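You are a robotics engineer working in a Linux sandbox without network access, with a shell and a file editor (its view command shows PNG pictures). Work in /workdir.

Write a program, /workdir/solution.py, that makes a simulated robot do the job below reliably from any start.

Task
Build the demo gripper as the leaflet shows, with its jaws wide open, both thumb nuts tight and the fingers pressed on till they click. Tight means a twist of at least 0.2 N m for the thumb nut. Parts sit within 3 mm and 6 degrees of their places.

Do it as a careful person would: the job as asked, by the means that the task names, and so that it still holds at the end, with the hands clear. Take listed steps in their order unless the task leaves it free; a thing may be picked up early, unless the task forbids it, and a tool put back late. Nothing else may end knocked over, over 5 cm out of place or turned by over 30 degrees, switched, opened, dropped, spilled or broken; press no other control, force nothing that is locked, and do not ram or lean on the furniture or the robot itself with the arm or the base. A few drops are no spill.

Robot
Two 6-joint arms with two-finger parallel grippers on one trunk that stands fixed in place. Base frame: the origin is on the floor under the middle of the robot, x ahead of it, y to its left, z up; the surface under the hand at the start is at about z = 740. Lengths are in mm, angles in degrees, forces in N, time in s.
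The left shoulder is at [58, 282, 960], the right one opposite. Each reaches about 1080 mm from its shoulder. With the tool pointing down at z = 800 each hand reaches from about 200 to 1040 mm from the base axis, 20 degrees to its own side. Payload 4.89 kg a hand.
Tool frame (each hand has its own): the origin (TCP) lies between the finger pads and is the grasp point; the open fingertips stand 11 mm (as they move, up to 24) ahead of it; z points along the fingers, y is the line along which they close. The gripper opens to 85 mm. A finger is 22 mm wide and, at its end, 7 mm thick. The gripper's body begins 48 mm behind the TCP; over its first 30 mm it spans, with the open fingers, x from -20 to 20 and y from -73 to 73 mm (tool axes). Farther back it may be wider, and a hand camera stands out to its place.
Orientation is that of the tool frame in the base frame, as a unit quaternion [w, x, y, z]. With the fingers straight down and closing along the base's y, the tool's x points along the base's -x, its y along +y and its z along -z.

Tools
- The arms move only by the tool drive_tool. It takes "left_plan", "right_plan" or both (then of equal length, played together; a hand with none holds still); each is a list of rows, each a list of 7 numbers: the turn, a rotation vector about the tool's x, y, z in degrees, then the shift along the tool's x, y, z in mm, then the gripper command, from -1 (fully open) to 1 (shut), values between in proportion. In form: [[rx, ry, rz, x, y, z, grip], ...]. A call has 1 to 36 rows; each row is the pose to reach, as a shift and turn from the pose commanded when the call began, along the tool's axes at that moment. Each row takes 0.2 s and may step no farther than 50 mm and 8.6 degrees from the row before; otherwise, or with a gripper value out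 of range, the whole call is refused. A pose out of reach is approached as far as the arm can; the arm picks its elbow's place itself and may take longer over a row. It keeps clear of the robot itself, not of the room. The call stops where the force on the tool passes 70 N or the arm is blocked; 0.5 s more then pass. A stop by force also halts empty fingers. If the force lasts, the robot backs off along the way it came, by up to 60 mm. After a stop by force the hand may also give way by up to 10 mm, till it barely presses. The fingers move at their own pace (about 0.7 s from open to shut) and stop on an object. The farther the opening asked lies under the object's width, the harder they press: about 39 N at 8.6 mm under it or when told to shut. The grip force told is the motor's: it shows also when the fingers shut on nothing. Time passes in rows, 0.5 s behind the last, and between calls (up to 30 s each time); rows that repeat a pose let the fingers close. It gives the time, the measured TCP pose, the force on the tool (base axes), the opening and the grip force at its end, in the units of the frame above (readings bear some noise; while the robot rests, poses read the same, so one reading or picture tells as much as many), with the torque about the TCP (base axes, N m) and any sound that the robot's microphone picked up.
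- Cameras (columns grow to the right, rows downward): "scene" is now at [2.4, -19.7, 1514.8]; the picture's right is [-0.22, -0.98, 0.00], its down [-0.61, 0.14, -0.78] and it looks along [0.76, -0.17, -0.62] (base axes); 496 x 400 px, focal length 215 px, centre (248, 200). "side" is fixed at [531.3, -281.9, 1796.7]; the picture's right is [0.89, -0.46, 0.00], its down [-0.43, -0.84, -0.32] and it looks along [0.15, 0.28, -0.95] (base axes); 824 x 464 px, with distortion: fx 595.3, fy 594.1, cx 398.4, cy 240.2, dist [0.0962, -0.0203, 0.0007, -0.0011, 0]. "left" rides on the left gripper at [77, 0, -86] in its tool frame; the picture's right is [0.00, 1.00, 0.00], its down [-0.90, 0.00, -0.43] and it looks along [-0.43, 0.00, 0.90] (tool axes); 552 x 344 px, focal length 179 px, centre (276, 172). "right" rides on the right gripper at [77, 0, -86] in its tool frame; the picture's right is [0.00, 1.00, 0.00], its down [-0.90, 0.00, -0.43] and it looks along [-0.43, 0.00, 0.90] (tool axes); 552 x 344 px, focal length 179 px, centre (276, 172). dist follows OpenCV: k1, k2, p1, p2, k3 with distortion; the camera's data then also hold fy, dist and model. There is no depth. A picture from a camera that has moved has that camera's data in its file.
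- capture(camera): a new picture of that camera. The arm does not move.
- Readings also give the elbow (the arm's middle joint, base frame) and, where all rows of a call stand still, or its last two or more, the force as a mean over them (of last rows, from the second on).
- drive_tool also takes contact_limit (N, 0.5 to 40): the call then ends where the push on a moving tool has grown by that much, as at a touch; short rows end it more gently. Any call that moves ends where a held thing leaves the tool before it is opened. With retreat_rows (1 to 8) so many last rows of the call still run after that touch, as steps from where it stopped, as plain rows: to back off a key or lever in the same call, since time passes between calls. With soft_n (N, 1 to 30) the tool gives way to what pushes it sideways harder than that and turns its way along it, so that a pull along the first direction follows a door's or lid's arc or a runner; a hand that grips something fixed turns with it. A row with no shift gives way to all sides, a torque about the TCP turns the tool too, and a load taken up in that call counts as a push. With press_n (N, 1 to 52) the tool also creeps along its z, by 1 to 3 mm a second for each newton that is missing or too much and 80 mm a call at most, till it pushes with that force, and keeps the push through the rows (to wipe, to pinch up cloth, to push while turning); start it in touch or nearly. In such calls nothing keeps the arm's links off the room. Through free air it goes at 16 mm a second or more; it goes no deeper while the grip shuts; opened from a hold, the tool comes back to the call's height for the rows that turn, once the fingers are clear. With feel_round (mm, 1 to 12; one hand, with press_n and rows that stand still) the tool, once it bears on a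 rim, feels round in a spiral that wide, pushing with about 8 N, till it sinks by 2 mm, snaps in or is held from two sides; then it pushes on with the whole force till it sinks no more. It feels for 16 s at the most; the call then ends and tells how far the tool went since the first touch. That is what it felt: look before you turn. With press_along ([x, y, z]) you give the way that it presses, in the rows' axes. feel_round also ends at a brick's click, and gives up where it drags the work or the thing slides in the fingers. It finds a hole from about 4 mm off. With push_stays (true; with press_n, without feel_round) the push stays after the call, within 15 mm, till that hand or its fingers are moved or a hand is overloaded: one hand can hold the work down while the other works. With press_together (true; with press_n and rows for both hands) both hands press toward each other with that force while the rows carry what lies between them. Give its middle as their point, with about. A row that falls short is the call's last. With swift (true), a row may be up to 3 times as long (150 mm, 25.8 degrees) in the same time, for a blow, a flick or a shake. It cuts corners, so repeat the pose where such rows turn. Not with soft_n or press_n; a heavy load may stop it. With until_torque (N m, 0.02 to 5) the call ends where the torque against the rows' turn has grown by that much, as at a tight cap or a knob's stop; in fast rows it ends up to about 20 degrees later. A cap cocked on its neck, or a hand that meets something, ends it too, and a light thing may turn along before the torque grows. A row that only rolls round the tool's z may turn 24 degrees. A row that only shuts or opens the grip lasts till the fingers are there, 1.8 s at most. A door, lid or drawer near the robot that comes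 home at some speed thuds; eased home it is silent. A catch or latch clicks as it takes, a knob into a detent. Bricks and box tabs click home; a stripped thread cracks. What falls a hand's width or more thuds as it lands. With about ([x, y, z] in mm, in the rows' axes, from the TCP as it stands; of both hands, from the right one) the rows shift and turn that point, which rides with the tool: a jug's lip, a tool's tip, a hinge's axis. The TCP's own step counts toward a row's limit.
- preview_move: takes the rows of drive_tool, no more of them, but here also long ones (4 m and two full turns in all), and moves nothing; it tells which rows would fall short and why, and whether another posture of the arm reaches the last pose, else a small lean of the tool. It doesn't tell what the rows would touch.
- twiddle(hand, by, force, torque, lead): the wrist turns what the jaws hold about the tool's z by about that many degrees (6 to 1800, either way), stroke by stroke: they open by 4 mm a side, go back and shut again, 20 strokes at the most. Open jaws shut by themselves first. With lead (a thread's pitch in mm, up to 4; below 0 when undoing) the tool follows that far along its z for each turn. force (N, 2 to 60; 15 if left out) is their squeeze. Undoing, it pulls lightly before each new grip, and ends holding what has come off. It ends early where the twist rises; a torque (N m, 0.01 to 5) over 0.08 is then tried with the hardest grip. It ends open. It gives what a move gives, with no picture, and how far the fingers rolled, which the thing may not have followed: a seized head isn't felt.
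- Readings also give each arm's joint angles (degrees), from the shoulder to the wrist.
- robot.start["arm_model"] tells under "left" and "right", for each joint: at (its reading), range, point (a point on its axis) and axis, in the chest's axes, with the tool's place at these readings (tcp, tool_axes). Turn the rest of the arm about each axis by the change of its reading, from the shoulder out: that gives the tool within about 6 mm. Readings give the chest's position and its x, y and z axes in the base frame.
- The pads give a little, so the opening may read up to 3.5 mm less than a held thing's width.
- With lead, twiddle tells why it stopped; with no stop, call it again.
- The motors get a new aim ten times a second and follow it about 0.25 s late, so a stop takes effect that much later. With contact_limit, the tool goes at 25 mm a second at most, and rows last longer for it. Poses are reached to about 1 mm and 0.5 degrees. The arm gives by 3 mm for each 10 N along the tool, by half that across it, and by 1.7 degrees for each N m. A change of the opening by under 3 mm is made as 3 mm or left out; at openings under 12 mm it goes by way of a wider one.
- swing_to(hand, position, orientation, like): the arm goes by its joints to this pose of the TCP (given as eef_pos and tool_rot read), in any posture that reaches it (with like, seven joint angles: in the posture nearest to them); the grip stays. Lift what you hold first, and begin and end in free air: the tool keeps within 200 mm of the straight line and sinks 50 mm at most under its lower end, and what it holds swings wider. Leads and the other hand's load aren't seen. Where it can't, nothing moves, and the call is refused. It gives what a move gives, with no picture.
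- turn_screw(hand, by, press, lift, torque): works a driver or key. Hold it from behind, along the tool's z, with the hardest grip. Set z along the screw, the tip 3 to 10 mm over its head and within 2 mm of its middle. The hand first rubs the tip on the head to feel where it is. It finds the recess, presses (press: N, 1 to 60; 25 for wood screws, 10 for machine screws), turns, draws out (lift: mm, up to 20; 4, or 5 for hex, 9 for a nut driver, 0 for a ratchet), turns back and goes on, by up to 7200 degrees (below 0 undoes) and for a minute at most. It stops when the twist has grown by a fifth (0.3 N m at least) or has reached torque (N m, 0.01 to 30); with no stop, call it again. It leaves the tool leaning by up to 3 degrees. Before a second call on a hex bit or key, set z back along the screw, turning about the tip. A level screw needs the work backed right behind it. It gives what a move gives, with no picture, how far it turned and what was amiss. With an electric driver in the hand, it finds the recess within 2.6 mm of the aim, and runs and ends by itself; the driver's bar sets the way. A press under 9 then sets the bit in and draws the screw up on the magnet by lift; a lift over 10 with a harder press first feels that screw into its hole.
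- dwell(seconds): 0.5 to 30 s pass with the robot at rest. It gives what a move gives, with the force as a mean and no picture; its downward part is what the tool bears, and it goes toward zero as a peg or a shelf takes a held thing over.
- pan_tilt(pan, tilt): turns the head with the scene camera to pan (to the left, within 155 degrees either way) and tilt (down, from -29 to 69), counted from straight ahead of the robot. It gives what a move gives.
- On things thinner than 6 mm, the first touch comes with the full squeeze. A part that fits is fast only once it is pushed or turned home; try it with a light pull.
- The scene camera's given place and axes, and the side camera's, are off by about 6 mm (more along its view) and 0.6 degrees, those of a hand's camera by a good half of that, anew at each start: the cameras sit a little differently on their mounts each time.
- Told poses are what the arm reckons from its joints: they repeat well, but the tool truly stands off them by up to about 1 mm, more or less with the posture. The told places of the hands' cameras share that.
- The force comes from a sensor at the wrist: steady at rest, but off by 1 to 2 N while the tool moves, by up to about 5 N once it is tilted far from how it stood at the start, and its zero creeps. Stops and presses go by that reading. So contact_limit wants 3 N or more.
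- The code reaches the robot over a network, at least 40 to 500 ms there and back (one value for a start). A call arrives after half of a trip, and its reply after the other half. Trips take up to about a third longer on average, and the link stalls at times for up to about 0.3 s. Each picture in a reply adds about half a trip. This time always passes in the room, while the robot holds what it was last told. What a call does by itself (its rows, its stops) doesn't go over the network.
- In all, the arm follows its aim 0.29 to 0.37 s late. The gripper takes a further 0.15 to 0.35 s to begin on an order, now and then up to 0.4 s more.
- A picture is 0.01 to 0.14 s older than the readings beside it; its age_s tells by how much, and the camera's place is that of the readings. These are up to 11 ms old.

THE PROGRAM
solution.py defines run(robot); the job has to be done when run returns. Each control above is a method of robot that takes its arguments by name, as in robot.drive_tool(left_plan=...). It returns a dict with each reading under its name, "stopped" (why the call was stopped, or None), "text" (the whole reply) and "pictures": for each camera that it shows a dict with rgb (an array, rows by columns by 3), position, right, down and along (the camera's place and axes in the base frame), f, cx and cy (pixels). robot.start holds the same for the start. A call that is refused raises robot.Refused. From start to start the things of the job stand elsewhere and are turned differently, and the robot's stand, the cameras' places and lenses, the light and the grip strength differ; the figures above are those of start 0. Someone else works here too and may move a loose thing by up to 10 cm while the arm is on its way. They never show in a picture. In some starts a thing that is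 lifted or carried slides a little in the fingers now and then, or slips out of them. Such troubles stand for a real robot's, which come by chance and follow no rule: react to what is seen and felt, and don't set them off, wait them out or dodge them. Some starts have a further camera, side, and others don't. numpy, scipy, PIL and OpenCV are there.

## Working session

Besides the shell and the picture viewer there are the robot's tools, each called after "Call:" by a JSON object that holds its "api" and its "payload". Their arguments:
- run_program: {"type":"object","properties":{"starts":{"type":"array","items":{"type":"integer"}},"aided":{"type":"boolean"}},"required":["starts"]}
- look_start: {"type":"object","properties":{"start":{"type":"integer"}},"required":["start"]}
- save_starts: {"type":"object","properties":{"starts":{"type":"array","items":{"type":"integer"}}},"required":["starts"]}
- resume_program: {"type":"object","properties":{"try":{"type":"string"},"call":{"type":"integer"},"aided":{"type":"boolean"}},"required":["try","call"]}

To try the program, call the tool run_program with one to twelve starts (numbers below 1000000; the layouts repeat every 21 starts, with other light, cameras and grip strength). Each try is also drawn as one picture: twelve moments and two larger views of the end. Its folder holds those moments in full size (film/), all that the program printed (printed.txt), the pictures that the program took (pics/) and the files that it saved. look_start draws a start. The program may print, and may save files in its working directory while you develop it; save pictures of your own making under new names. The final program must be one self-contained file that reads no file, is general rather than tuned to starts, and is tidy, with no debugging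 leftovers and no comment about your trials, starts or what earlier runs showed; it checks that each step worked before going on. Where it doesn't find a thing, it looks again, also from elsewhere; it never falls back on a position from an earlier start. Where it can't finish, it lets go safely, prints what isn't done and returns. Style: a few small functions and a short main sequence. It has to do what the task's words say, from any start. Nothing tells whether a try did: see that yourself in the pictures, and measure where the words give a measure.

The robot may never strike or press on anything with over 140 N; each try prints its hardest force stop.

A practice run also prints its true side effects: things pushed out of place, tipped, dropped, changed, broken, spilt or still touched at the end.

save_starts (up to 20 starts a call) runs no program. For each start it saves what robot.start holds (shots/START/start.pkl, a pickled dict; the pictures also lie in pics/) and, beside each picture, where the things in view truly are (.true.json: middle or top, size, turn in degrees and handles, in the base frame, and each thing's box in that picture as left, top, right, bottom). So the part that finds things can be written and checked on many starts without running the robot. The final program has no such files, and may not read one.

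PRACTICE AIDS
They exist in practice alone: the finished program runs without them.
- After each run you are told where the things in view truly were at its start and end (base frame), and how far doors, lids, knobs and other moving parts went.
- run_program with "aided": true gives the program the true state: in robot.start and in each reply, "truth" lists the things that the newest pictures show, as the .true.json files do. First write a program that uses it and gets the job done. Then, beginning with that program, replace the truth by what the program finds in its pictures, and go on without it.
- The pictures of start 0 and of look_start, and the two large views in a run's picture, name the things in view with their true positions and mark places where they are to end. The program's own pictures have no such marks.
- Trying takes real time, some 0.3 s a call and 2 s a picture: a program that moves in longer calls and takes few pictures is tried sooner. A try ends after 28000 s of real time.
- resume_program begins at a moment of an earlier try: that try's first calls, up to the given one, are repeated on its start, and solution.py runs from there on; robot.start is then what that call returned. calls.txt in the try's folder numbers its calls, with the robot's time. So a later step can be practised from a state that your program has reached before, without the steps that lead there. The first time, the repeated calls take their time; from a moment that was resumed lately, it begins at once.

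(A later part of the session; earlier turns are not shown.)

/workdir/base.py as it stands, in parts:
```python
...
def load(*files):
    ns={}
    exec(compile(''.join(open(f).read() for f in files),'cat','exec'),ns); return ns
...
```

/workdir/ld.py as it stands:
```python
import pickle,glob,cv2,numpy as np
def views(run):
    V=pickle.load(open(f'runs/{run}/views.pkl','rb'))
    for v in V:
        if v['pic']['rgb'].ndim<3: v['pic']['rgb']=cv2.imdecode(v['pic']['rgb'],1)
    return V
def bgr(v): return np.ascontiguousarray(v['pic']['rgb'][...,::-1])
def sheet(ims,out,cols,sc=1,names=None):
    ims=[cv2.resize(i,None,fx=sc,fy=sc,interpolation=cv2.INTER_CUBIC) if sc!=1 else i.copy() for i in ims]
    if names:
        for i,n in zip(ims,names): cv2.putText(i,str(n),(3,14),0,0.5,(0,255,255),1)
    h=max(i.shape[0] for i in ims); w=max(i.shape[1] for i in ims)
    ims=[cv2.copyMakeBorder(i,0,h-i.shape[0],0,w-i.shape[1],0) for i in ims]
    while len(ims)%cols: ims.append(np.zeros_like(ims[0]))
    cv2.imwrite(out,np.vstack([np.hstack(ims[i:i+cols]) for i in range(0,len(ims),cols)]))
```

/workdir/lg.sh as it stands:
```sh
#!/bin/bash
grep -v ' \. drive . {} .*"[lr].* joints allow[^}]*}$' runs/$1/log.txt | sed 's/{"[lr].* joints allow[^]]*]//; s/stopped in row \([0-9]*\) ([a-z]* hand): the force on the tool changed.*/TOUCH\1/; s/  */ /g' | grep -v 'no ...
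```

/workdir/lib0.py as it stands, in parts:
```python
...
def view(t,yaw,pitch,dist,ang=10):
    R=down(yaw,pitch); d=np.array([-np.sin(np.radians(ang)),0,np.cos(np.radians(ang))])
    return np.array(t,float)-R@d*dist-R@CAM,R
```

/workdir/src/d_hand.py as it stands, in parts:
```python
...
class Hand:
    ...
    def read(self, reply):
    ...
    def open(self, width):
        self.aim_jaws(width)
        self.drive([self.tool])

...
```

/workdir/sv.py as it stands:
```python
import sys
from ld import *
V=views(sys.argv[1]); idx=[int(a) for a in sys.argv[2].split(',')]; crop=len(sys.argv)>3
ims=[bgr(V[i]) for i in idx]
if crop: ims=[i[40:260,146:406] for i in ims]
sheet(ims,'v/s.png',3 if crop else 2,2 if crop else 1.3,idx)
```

```bash
cd /workdir && cat > nuts3.py <<'E'
import sys,re,glob,pickle,numpy as np
d='runs/'+sys.argv[1]; V=pickle.load(open(d+'/views.pkl','rb'))
L=open(d+'/log.txt').read().split('\n'); on=False;k=0;o=''
for l in L:
    if 'tighten .' in l: k+=1; on=k==int(sys.argv[2])
    if 'install .' in l: on=False
    if on:
        m=re.search(r'look view(\d+) . (\[.*?\])',l)
        if m:
            t=V[int(m.group(1))]['truth']; b=[x for x in t if x['name']=='gripper body'][0]
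            n=min([x for x in t if x['name']=='thumb nut'],key=lambda x:np.linalg.norm(np.array(x['centre'][:2])-[float(a) for a in m.group(2)[1:-1].split()[:2]]))
            o+=f" v{m.group(1)} tool {m.group(2)} truenut {n['centre'][:2]} truebody {b['centre'][:2]} {b['yaw']}"
        m=re.search(r'<body \[(.*?) 740.0\] r\[.*? +(\S+) *\] (q\S+)>',l)
        if m: print(o,'est',*m.groups()); o=''
        if 'until_torque' in l: o+=re.search(r'F \[.*?\]',l).group(0)
E
python3 nuts3.py 014_start53 1 | cut -c1-170; python3 nuts3.py 014_start54 2 | cut -c1-170 | head -14
```

```text
 v42 tool [706.7 -0.3 858.4] truenut [706.0, 0.0] truebody [724.0, 32.0] 151.0 est 724.4 32.1 150.6 q0.71
F [3.8, -1.0, 0.0] v43 tool [705.8 0.5 836.6] truenut [706.0, -1.0] truebody [724.0, 32.0] 151.0 est 724.2 31.9 150.8 q0.69
F [3.2, -0.7, -0.6] v44 tool [705.3 -0.5 836.3] truenut [706.0, -1.0] truebody [724.0, 32.0] 151.0 est 723.9 31.9 150.8 q0.70
F [-0.1, -0.4, -0.1] v45 tool [706.5 -0.4 837.1] truenut [706.0, -1.0] truebody [724.0, 32.0] 151.0 est 724.2 32.2 150.7 q0.68
F [0.2, -0.2, -0.4] v46 tool [706.8 0.4 835.9] truenut [706.0, -1.0] truebody [724.0, 32.0] 151.0 est 724.1 32.0 150.7 q0.69
F [-0.6, 0.2, -0.1] v47 tool [706.1 -0.8 836.5] truenut [706.0, -1.0] truebody [724.0, 32.0] 151.0 est 724.2 31.9 150.7 q0.69
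F [3.1, -1.0, -0.1] v48 tool [705.5 -0.6 836.5] truenut [706.0, -1.0] truebody [724.0, 32.0] 151.0 est 724.1 31.9 150.7 q0.69
F [3.8, -3.7, 0.0] v49 tool [707.0 -0.6 836.8] truenut [706.0, -1.0] truebody [724.0, 32.0] 151.0 est 723.9 31.9 150.7 q0.69
F [4.0, -3.8, 0.1] v50 tool [706.7 -0.8 836.3] truenut [705.0, -1.0] truebody [724.0, 32.0] 150.0 est 723.7 31.6 150.2 q0.68
F [3.5, -4.6, -0.3] v51 tool [706.7 -0.5 836.0] truenut [705.0, -1.0] truebody [724.0, 32.0] 150.0 est 723.7 31.8 150.2 q0.68
F [4.4, -8.1, -0.3] v52 tool [705.4 -0.4 836.6] truenut [703.0, -1.0] truebody [722.0, 31.0] 149.0 est 722.1 31.3 149.1 q0.68
F [3.4, -3.4, 0.2] v53 tool [703.5 -0.5 836.6] truenut [701.0, -1.0] truebody [721.0, 31.0] 148.0 est 720.4 30.7 147.9 q0.68
F [6.4, -3.0, -0.3] v54 tool [700.2 -0.7 836.3] truenut [698.0, -1.0] truebody [718.0, 30.0] 146.0 est 718.2 29.9 146. q0.66
F [4.7, -3.8, -0.2] v55 tool [698.3 -0.8 836.4] truenut [696.0, -1.0] truebody [717.0, 29.0] 145.0 est 717.2 29.7 144.9 q0.68
F [3.1, -4.3, -0.6] v56 tool [696.7 -0.9 836.2] truenut [695.0, -1.0] truebody [716.0, 29.0] 145.0 est 716.3 29.4 144.4 q0.66
F [5.6, -6.1, 0.1] v57 tool [695.0 -0.8 836.7] truenut [693.0, -1.0] truebody [715.0, 29.0] 143.0 est 714.7 28.9 143. q0.66
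F [4.4, -4.7, -0.3] v58 tool [691.7 -0.8 836.9] truenut [690.0, -1.0] truebody [713.0, 28.0] 142.0 est 712.6 28.3 141.4 q0.66
F [4.2, -5.7, -0.4] v59 tool [690.0 -0.9 836.1] truenut [688.0, -1.0] truebody [711.0, 28.0] 141.0 est 711.1 27.9 140.4 q0.66
F [3.1, -6.4, 0.1] v60 tool [689.1 -0.7 836.3] truenut [687.0, -1.0] truebody [711.0, 28.0] 140.0 est 710.8 28.0 139.9 q0.66
F [3.9, -7.4, -0.4] v61 tool [686.7 -0.5 837.0] truenut [684.0, 0.0] truebody [708.0, 27.0] 138.0 est 708.4 27.6 138.1 q0.66
F [3.6, -6.5, -0.8] v62 tool [683.5 0.0 836.7] truenut [681.0, 0.0] truebody [706.0, 27.0] 137.0 est 706.6 27.6 136.6 q0.66
F [0.9, -6.0, -0.3] v63 tool [680.9 0.4 836.0] truenut [678.0, 1.0] truebody [704.0, 27.0] 135.0 est 704.1 27.2 134.8 q0.65
F [-0.2, 0.4, 0.2] v64 tool [677.5 1.7 835.9] truenut [675.0, 2.0] truebody [702.0, 27.0] 133.0 est 701.9 27.3 133. q0.63
 v65 tool [674.7 1.7 836.6] truenut [675.0, 2.0] truebody [701.0, 27.0] 133.0 est 701.9 27.4 133. q0.58
 v85 tool [847.1 147.9 859.0] truenut [847.0, 149.0] truebody [826.0, 119.0] 146.0 est 826.0 117.5 145.4 q0.73
F [-3.5, 0.1, 1.0] v86 tool [847.4 148.1 836.5] truenut [847.0, 149.0] truebody [826.0, 119.0] 146.0 est 825.9 117.5 145.5 q0.68
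F [-0.4, 0.1, 0.2] v87 tool [846.3 148.1 836.2] truenut [847.0, 149.0] truebody [826.0, 119.0] 146.0 est 825.7 117.5 145.4 q0.67
F [-3.9, 0.0, -0.1] v88 tool [846.4 148.0 836.7] truenut [847.0, 149.0] truebody [826.0, 119.0] 146.0 est 825.8 117.4 145.4 q0.67
F [-7.1, 0.5, 0.1] v89 tool [846.2 148.0 835.9] truenut [847.0, 149.0] truebody [826.0, 119.0] 146.0 est 825.8 117.4 145.5 q0.67
F [-9.4, 1.2, 0.9] v90 tool [846.3 147.9 836.6] truenut [847.0, 149.0] truebody [826.0, 119.0] 146.0 est 826.2 117.4 145.2 q0.68
F [-9.1, 1.1, 1.9] v91 tool [847.0 148.6 836.9] truenut [849.0, 150.0] truebody [827.0, 120.0] 145.0 est 826.9 118.3 144.5 q0.67
F [-6.5, 3.3, 0.3] v92 tool [848.5 148.8 836.2] truenut [850.0, 150.0] truebody [828.0, 120.0] 144.0 est 828.0 118.7 143.8 q0.66
F [-5.9, 3.3, 0.4] v93 tool [849.3 148.6 836.5] truenut [851.0, 150.0] truebody [829.0, 120.0] 144.0 est 828.6 119.0 143.3 q0.67
F [-7.6, 3.2, 1.1] v94 tool [850.5 148.8 836.7] truenut [852.0, 150.0] truebody [830.0, 121.0] 143.0 est 829.9 119.4 142.4 q0.69
F [-5.7, 2.9, 1.2] v95 tool [852.2 149.1 836.3] truenut [854.0, 150.0] truebody [831.0, 121.0] 142.0 est 831.2 120.0 141.3 q0.66
F [-7.3, 5.5, 2.1] v96 tool [852.5 149.2 836.4] truenut [854.0, 150.0] truebody [832.0, 121.0] 142.0 est 831.3 120.1 141.4 q0.66
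F [3.0, -0.3, 0.2] v97 tool [851.8 148.4 836.0] truenut [854.0, 150.0] truebody [831.0, 121.0] 142.0 est 831.0 120.0 141.4 q0.66
F [3.8, -0.7, 0.1] v98 tool [853.6 149.4 836.3] truenut [854.0, 150.0] truebody [831.0, 121.0] 142.0 est 831.0 120.1 141.6 q0.66
```

```bash
cd /workdir && python3 - <<'E'
from ld import *
import re
for r in 46,55:
    V=views(f'014_start{r}'); L=open(f'runs/014_start{r}/log.txt').read().split('\n')
    i=[k for k,l in enumerate(L) if 'confirm . ' in l and '<rack [49' in l][0]; n=int(re.search(r'view(\d+)',L[i+1]).group(1))
    print(r,n,[(t['centre'],t['tilt']) for t in V[n]['truth'] if 'rack' in t['name']])
E
./lg.sh 014_start52 | awk '/install . first finger/{p=1} p' | grep -v 'look view\|<body\|-> (\.\|^ *[0-9.]* #[0-9]* -> <' | head -60 | cut -c1-220; ./lg.sh 014_start48 | grep -B5 -A6 'body is not' | cut -c1-200
```

```text
46 31 [([786.0, 9.0, 802.0], 0), ([811.0, -35.0, 802.0], 0)]
55 52 [([845.0, -80.0, 802.0], 0), ([834.0, -129.0, 802.0], 0)]
 931.3 #412 install . first finger
 931.3 #412 locate . finger
 935.1 #414 -> Move(right <finger [698.5 -281.7 740.0] r[ 0. 0. 145.1] q0.40> w22 lean 0/0 twist -35/-123 G[-0.0 0.0 34.1] r[180. 0. 0.] -> [798.0 -88.8 805.5] r[ 0. 0. 71.4] True) 
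 939.5 #416 prefit [0.1 0.2 0.0] r[ 0. 0. -1.] 0.7
 943.9 #418 . drive r {'contact_limit': 8} at [699.2, -280.9, 773.7] F [1.0, -0.3, 0.7] M [0.07, 0.14, 0.02] w 36.0 g 0.0 
 945.5 #420 prefit [-0.2 -0.8 0.0] r[0. 0. 0.9] 0.59
 945.5 #420 mount . right first finger
 949.3 #422 -> [-2.9 0.1 -4.2] r[0.1 9.3 1. ] q0.44 
 951.4 #423 lower . right [797.2 -92.0 843.8] r[-142.6 -100.3 -11.6] 8
 954.9 #424 . drive r {'contact_limit': 6} at [797.6, -92.4, 853.5] F [0.7, -1.0, 0.8] M [0.04, 0.07, 0.05] w 18.3 g 35.0 TOUCH14
 956.4 #425 . drive r {'contact_limit': 6} at [797.8, -92.2, 853.5] F [0.7, -0.5, 1.0] M [-0.08, 0.13, 0.05] w 18.3 g 34.9 TOUCH4
 967.8 #426 . drive r {'press_n': 8, 'feel_round': 3} at [794.5, -103.0, 831.5] F [-0.1, -1.9, 0.7] M [-0.02, 0.11, 0.02] w 18.3 g 34.8 stopped in row 6 (right hand): it sank and bears again, or is held from two sides; t
 967.8 #426 the first touch: [-3.1, -11.3, -21.9] | chest position: [-0.2, -0.0, 959.9] | chest axes: [[1.0, 0.0, 0.0001], [0.0, 1.0, 0.0], [-0.0001, 0.0, 1.0]] | head pan, tilt: [-8.5, 48.0] | stopped in row 6 (right ha
 967.8 #426 -> True [-13.3 0.9 10.1] r[ 1.7 -5.5 0.3] 
 967.8 #426 press_on . right
 970.5 #427 . drive r {'press_n': 30} at [794.5, -104.5, 828.5] F [-12.3, -11.5, 28.2] M [-0.26, 0.04, 0.05] w 18.3 g 34.1 
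 973.3 #428 . drive r {'press_n': 45} at [794.5, -104.4, 828.3] F [-17.3, -15.0, 44.1] M [-0.38, 0.11, 0.07] w 18.3 g 35.5 
 973.3 #428 -> False 
 974.7 #429 . drive r {} at [798.5, -89.0, 853.8] F [0.2, -0.4, -0.1] M [0.11, 0.01, 0.02] w 18.3 g 34.9 
 975.7 #430 . drive r {} at [798.2, -92.0, 876.0] F [0.8, -0.3, -0.5] M [0.08, 0.11, 0.02] w 18.3 g 34.5 
 975.7 #431 -> [-2.9 0.1 -4.2] r[0.1 9.3 1. ] q0.39 
 977.4 #432 lower . right [797.1 -91.1 843.8] r[-142.7 -100.1 -11.7] 8
 980.8 #433 . drive r {'contact_limit': 6} at [797.0, -90.9, 853.3] F [0.9, 0.3, 1.2] M [-0.01, 0.09, 0.04] w 18.3 g 35.2 TOUCH14
 982.5 #434 . drive r {'contact_limit': 6} at [797.0, -91.6, 853.1] F [1.2, 0.3, 1.2] M [0.01, 0.14, 0.04] w 18.3 g 34.8 TOUCH4
 989.5 #435 . drive r {'press_n': 8, 'feel_round': 3} at [794.0, -98.9, 835.3] F [0.4, -2.3, 0.8] M [0.06, 0.11, 0.02] w 18.3 g 34.5 stopped in row 6 (right hand): it sank and bears again, or is held from two sides; the 
 989.5 #435 ent since the first touch: [-3.1, -7.3, -17.7] | chest position: [-0.1, 0.0, 960.1] | chest axes: [[1.0, 0.0, 0.0], [0.0, 1.0, 0.0], [0.0, 0.0, 1.0]] | head pan, tilt: [-8.5, 48.0] | stopped in row 6 (right h
 989.5 #435 -> True [-9.8 -0.5 6.9] r[ 1.4 -6.1 -0. ] 
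 989.5 #435 press_on . right
 992.4 #436 . drive r {'press_n': 30} at [794.3, -102.6, 828.7] F [-7.8, -15.1, 27.6] M [-0.34, 0.09, 0.02] w 18.3 g 35.3 
 995.2 #437 . drive r {'press_n': 45} at [794.2, -102.5, 828.6] F [-13.4, -19.1, 43.2] M [-0.46, 0.14, 0.07] w 18.3 g 34.9 
 995.2 #437 -> False 
 996.6 #438 . drive r {} at [797.9, -87.9, 854.7] F [-0.6, -3.5, -0.4] M [-0.06, 0.16, 0.01] w 18.3 g 35.0 
 997.6 #439 . drive r {} at [797.3, -89.1, 876.1] F [1.0, 0.3, -0.6] M [0.0, 0.13, 0.03] w 18.3 g 34.9 
 997.6 #440 -> [-2.9 0.1 -4.2] r[0.1 9.3 1. ] q0.40 
 999.4 #441 lower . right [797.1 -91.3 843.8] r[-142.7 -100.2 -11.7] 8
1003.1 #442 . drive r {'contact_limit': 6} at [797.7, -90.8, 852.9] F [0.4, 0.2, 0.5] M [0.01, 0.01, 0.03] w 18.3 g 34.9 TOUCH15
1004.6 #443 . drive r {'contact_limit': 6} at [798.0, -91.1, 853.0] F [0.7, 0.6, 0.9] M [-0.03, 0.06, 0.05] w 18.3 g 34.8 TOUCH4
1012.5 #444 . drive r {'press_n': 8, 'feel_round': 3} at [794.4, -100.6, 831.0] F [0.7, -1.9, 0.8] M [0.01, 0.17, 0.01] w 18.3 g 34.7 stopped in row 6 (right hand): it sank and bears again, or is held from two sides; the
1012.5 #444 ce the first touch: [-3.6, -9.6, -21.6] | chest position: [0.0, -0.1, 960.1] | chest axes: [[1.0, 0.0, 0.0], [0.0, 1.0, 0.0001], [0.0, -0.0001, 1.0]] | head pan, tilt: [-8.5, 48.0] | stopped in row 6 (right h
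1012.5 #444 -> True [-11.7 0.3 10.9] r[ 1. -7.8 0.1] 
1012.5 #444 press_on . right
1015.2 #445 . drive r {'press_n': 30} at [794.3, -101.6, 828.4] F [-11.1, -9.2, 30.2] M [-0.13, 0.16, 0.03] w 18.3 g 34.9 
1018.0 #446 . drive r {'press_n': 45} at [794.4, -101.6, 828.3] F [-14.0, -10.3, 43.2] M [-0.18, 0.35, 0.03] w 18.3 g 35.1 
1018.0 #446 -> False 
1018.0 #446 !! SETBACK the first finger does not go on
1018.0 #446 empty_hands .
1018.0 #446 set_down . right [699.0 -281.2 740.0] r[ 0. 0. 145.]
1022.0 #447 . drive r {} at [703.6, -279.7, 771.4] F [2.8, 3.4, 10.4] M [0.06, -0.14, 0.12] w 18.3 g 34.8 
1023.0 #448 . drive r {} at [700.2, -284.2, 785.6] F [0.5, -0.5, -0.7] M [0.12, 0.1, 0.02] w 18.3 g 34.4 
1023.0 #449 -> [-2.9 0.1 -4.2] r[0.1 9.3 1. ] q0.41 
1026.5 #451 . drive r {'contact_limit': 5} at [702.4, -282.7, 777.3] F [0.5, -0.4, -0.2] M [0.1, 0.09, 0.04] w 18.3 g 35.2 
1029.8 #453 check_body .
1034.2 #455 install . first finger
1034.2 #455 locate . finger
1041.4 #459 -> Move(right <finger [793.2 -416.3 740.0] r[ 0. 0. -28.5] q0.56> w22 lean 38/38 twist 55/-48 G[0.0 17.0 26.3] r[ 105.7 -105.7 35.9] -> [761.4 -339.5 740.0] r[ -0. -0. -160.] False) 
1047.4 #461 prefit [-0.2 0.0 0.0] r[ 0. 0. -0.7] 0.77
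1051.6 #463 . drive r {'contact_limit': 8} at [801.2, -401.2, 766.9] F [0.7, -1.4, 0.0] M [0.23, 0.14, -0.13] w 36.0 g 0.0 
1053.3 #465 prefit [-0.2 0.1 0.0] r[0. 0. 0.1] 0.66
1053.3 #465 set_down . right [761.4 -339.5 740.0] r[ -0. -0. -160.]
1058.6 #467 -> [-0.1 0.7 -0.9] r[0.2 0.2 0.2] q0.77 
1199.3 #503 . drive r {} at [733.4, -390.2, 837.1] F [0.5, -0.3, 0.1] M [0.11, -0.05, 0.13] w 24.5 g 26.7 
1200.5 #504 . drive r {} at [733.4, -390.1, 837.1] F [-0.2, 0.2, -0.1] M [0.0, -0.06, 0.22] w 24.5 g 26.6 
1202.1 #505 -> (True, 0.30) 
1202.1 #506 look view122 r [732.7 -390.0 836.3] r[102.7 147.8 -0.1] 
1202.1 #506 -> False <body [713.7 -357.8 740.0] r[ 0. 0. 30.4] q0.41> (4.0s)
1202.1 #506 !! SETBACK the body is not where it was seen
1202.1 #506 empty_hands .
1202.1 #506 check_body .
1210.1 #508 look view123 r [713.7 -358.0 896.1] r[ 9.9 179.7 0.1] 
1210.1 #508 -> True <body [713.8 -357.8 740.0] r[ 0. 0. 30.2] q0.59> 
1210.1 #508 -> (., (<finger [791.8 -163.8 740.0] r[ 0. 0. 95.7] q0.52>)) 
1210.1 #508 tighten . second thumb nut
```

```bash
cd /workdir && ./lg.sh 014_start52 | awk '/install . first finger/{p=1} p' | grep 'INHAND' | head -4 | cut -c1-250;  ./lg.sh 014_start52 | awk '/install . first finger/{p=1} p' | grep 'SETBACK\|Move(\|examine\|survey\|-> True $\|-> False $\|locate' | sed -n '6,60p' | cut -c1-200; python3 sv.py 014_start52 $(./lg.sh 014_start52 | awk '/install . first finger/{p=1} p' | grep -o 'look view[0-9]*' | sed -n '3,4p;7p;8p' | sed 's/look view//' | paste -sd,)
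```

```text
 949.3 #422 look view102 r [798.0 -89.7 872.6] r[146.5 104.2 -0.7] TRUE finger [795.0, -417.0, 771.0] y-29.0 t0 finger [788.0, -106.0, 825.0] y72.0 t17 INHAND [-19.4 -4.2 44.8]
 975.7 #431 look view103 r [798.0 -91.8 876.0] r[-142.9 -99.8 -11.3] TRUE finger [795.0, -417.0, 771.0] y-29.0 t0 finger [790.0, -112.0, 831.0] y70.0 t32 INHAND [-32.2 -0.4 33. ]
 997.6 #440 look view104 r [797.1 -89.1 876.4] r[-142.4 -100.4 -11.9] TRUE finger [795.0, -417.0, 771.0] y-29.0 t0 finger [790.0, -110.0, 831.0] y71.0 t30 INHAND [-32.7 0.3 33.1]
1023.0 #449 look view105 r [699.7 -284.0 785.7] r[ -53.2 -162.1 -3.8] TRUE finger [795.0, -417.0, 771.0] y-29.0 t0 finger [727.0, -304.0, 766.0] y-154.0 t90 INHAND [-40.2 0.3 5.7]
1018.0 #446 !! SETBACK the first finger does not go on
1034.2 #455 locate . finger
1041.4 #459 -> Move(right <finger [793.2 -416.3 740.0] r[ 0. 0. -28.5] q0.56> w22 lean 38/38 twist 55/-48 G[0.0 17.0 26.3] r[ 105.7 -105.7 35.9] -> [761.4 -339.5 740.0] r[ -0. -0. -160.] False) 
1065.6 #471 locate . finger
1071.0 #473 survey . (finger)
1143.0 #508 survey . (finger)
1214.0 #543 survey . (finger)
1283.4 #577 survey . (finger)
1352.8 #611 survey . (finger)
1421.7 #645 !! SETBACK no finger was found
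1425.4 #647 locate . finger
1425.4 #647 survey . (finger)
1461.2 #663 examine . right <finger [754.6 -320.4 751.0] r[-102.5 31.8 111.5] q0.37>
1475.1 #669 -> Move(right <finger [754.2 -320.6 751.0] r[-102.2 32.3 111.1] q0.40> w22 lean 40/45 twist -35/-36 G[-12.8 0.0 28.8] r[166.3 0. 68.9] -> [740.7 -321.3 740.0] r[ 0. 0. 120.] False) 
1502.0 #681 locate . finger
1507.1 #683 survey . (finger)
1539.7 #697 examine . right <finger [758.8 -347.5 740.0] r[ -0. -0. -157.3] q0.45>
1554.0 #703 -> Move(right <finger [758.9 -347.6 740.0] r[ -0. -0. -158.1] q0.52> w22 lean 38/38 twist -45/-42 G[0.0 17.0 26.3] r[ 105.7 -105.7 35.9] -> [761.4 -419.5 740.0] r[ -0. -0. -160.] False) 
1580.8 #715 locate . finger
1585.9 #717 examine . right <finger [761.9 -420.2 740.0] r[ -0. -0. -159.] q0.43>
1599.9 #723 -> Move(right <finger [761.6 -420.5 740.0] r[ -0. -0. -158.9] q0.51> w22 lean 0/0 twist 32/-123 G[-0.0 0.0 34.1] r[180. 0. 0.] -> [798.5 -87.1 805.5] r[ 0. 0. 71.3] True) 
1637.1 #740 !! SETBACK the finger slipped out of the right hand
1642.5 #742 locate . finger
1646.8 #744 examine . right <finger [741.0 -321.8 740.0] r[ 0. 0. 120.7] q0.46>
1661.1 #750 -> Move(right <finger [740.8 -321.9 740.0] r[ 0. 0. 119.5] q0.47> w22 lean 0/0 twist 123/56 G[-0.0 0.0 34.1] r[ 0. 180. 0.] -> [798.4 -87.8 805.5] r[ 0. 0. 70.9] True) 
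1693.0 #763 -> True 
1701.8 #769 locate . finger
1706.9 #771 examine . right <finger [758.6 -234.0 752.2] r[ 67.3 -77.6 -73.6] q0.58>
1720.6 #777 -> Move(right <finger [758.5 -233.9 752.2] r[ 67.3 -77.6 -73.6] q0.53> w22 lean 41/52 twist -13/-45 G[0.0 16.0 26.2] r[ 95.8 -95.8 47.3] -> [741.4 -239.5 740.0] r[ -0. -0. -160.] False) 
1751.3 #789 locate . finger
1756.1 #791 examine . right <finger [741.3 -239.9 740.0] r[ -0. -0. -159.9] q0.41>
1770.0 #797 -> Move(right <finger [741.4 -240.0 740.0] r[ -0. -0. -161.2] q0.53> w22 lean 0/0 twist 15/51 G[-0.0 0.0 34.1] r[180. 0. 0.] -> [830.8 6.0 805.5] r[ -0. -0. -109.] True) 
1809.8 #814 !! SETBACK the finger slipped out of the right hand
1815.2 #816 locate . finger
1818.6 #818 examine . right <finger [792.0 -153.6 758.2] r[-125.5 -40.4 -89.7] q0.48>
1832.5 #824 -> Move(right <finger [788.5 -154.3 758.2] r[-127. -38.3 -90.7] q0.30> w22 lean 26/26 twist 24/-51 G[12.8 0.0 3.2] r[-68.9 -0. 166.3] -> [737.2 -200.8 758.2] r[122.5 -44.6 87.6] False) 
1863.1 #836 locate . finger
1867.1 #838 examine . right <finger [738.4 -201.9 758.2] r[122.6 -44.5 87.6] q0.51>
1881.1 #844 -> Move(right <finger [738.0 -201.6 758.2] r[122.6 -44.4 87.7] q0.49> w22 lean 41/68 twist 150/-38 G[16.7 0.0 22.9] r[ -0. -112.5 -0. ] -> [759.7 -258.6 740.0] r[ 0. 0. -80.] False) 
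1918.4 #857 locate . finger
1924.2 #859 examine . right <finger [759.9 -258.4 740.0] r[ 0. 0. -81.] q0.72>
1938.2 #865 -> Move(right <finger [759.9 -258.5 740.0] r[ 0. 0. -81.1] q0.54> w22 lean 0/0 twist 97/51 G[-0.0 0.0 34.1] r[180. 0. 0.] -> [830.4 5.8 805.5] r[ -0. -0. -108.9] True) 
1970.4 #878 -> True 
```

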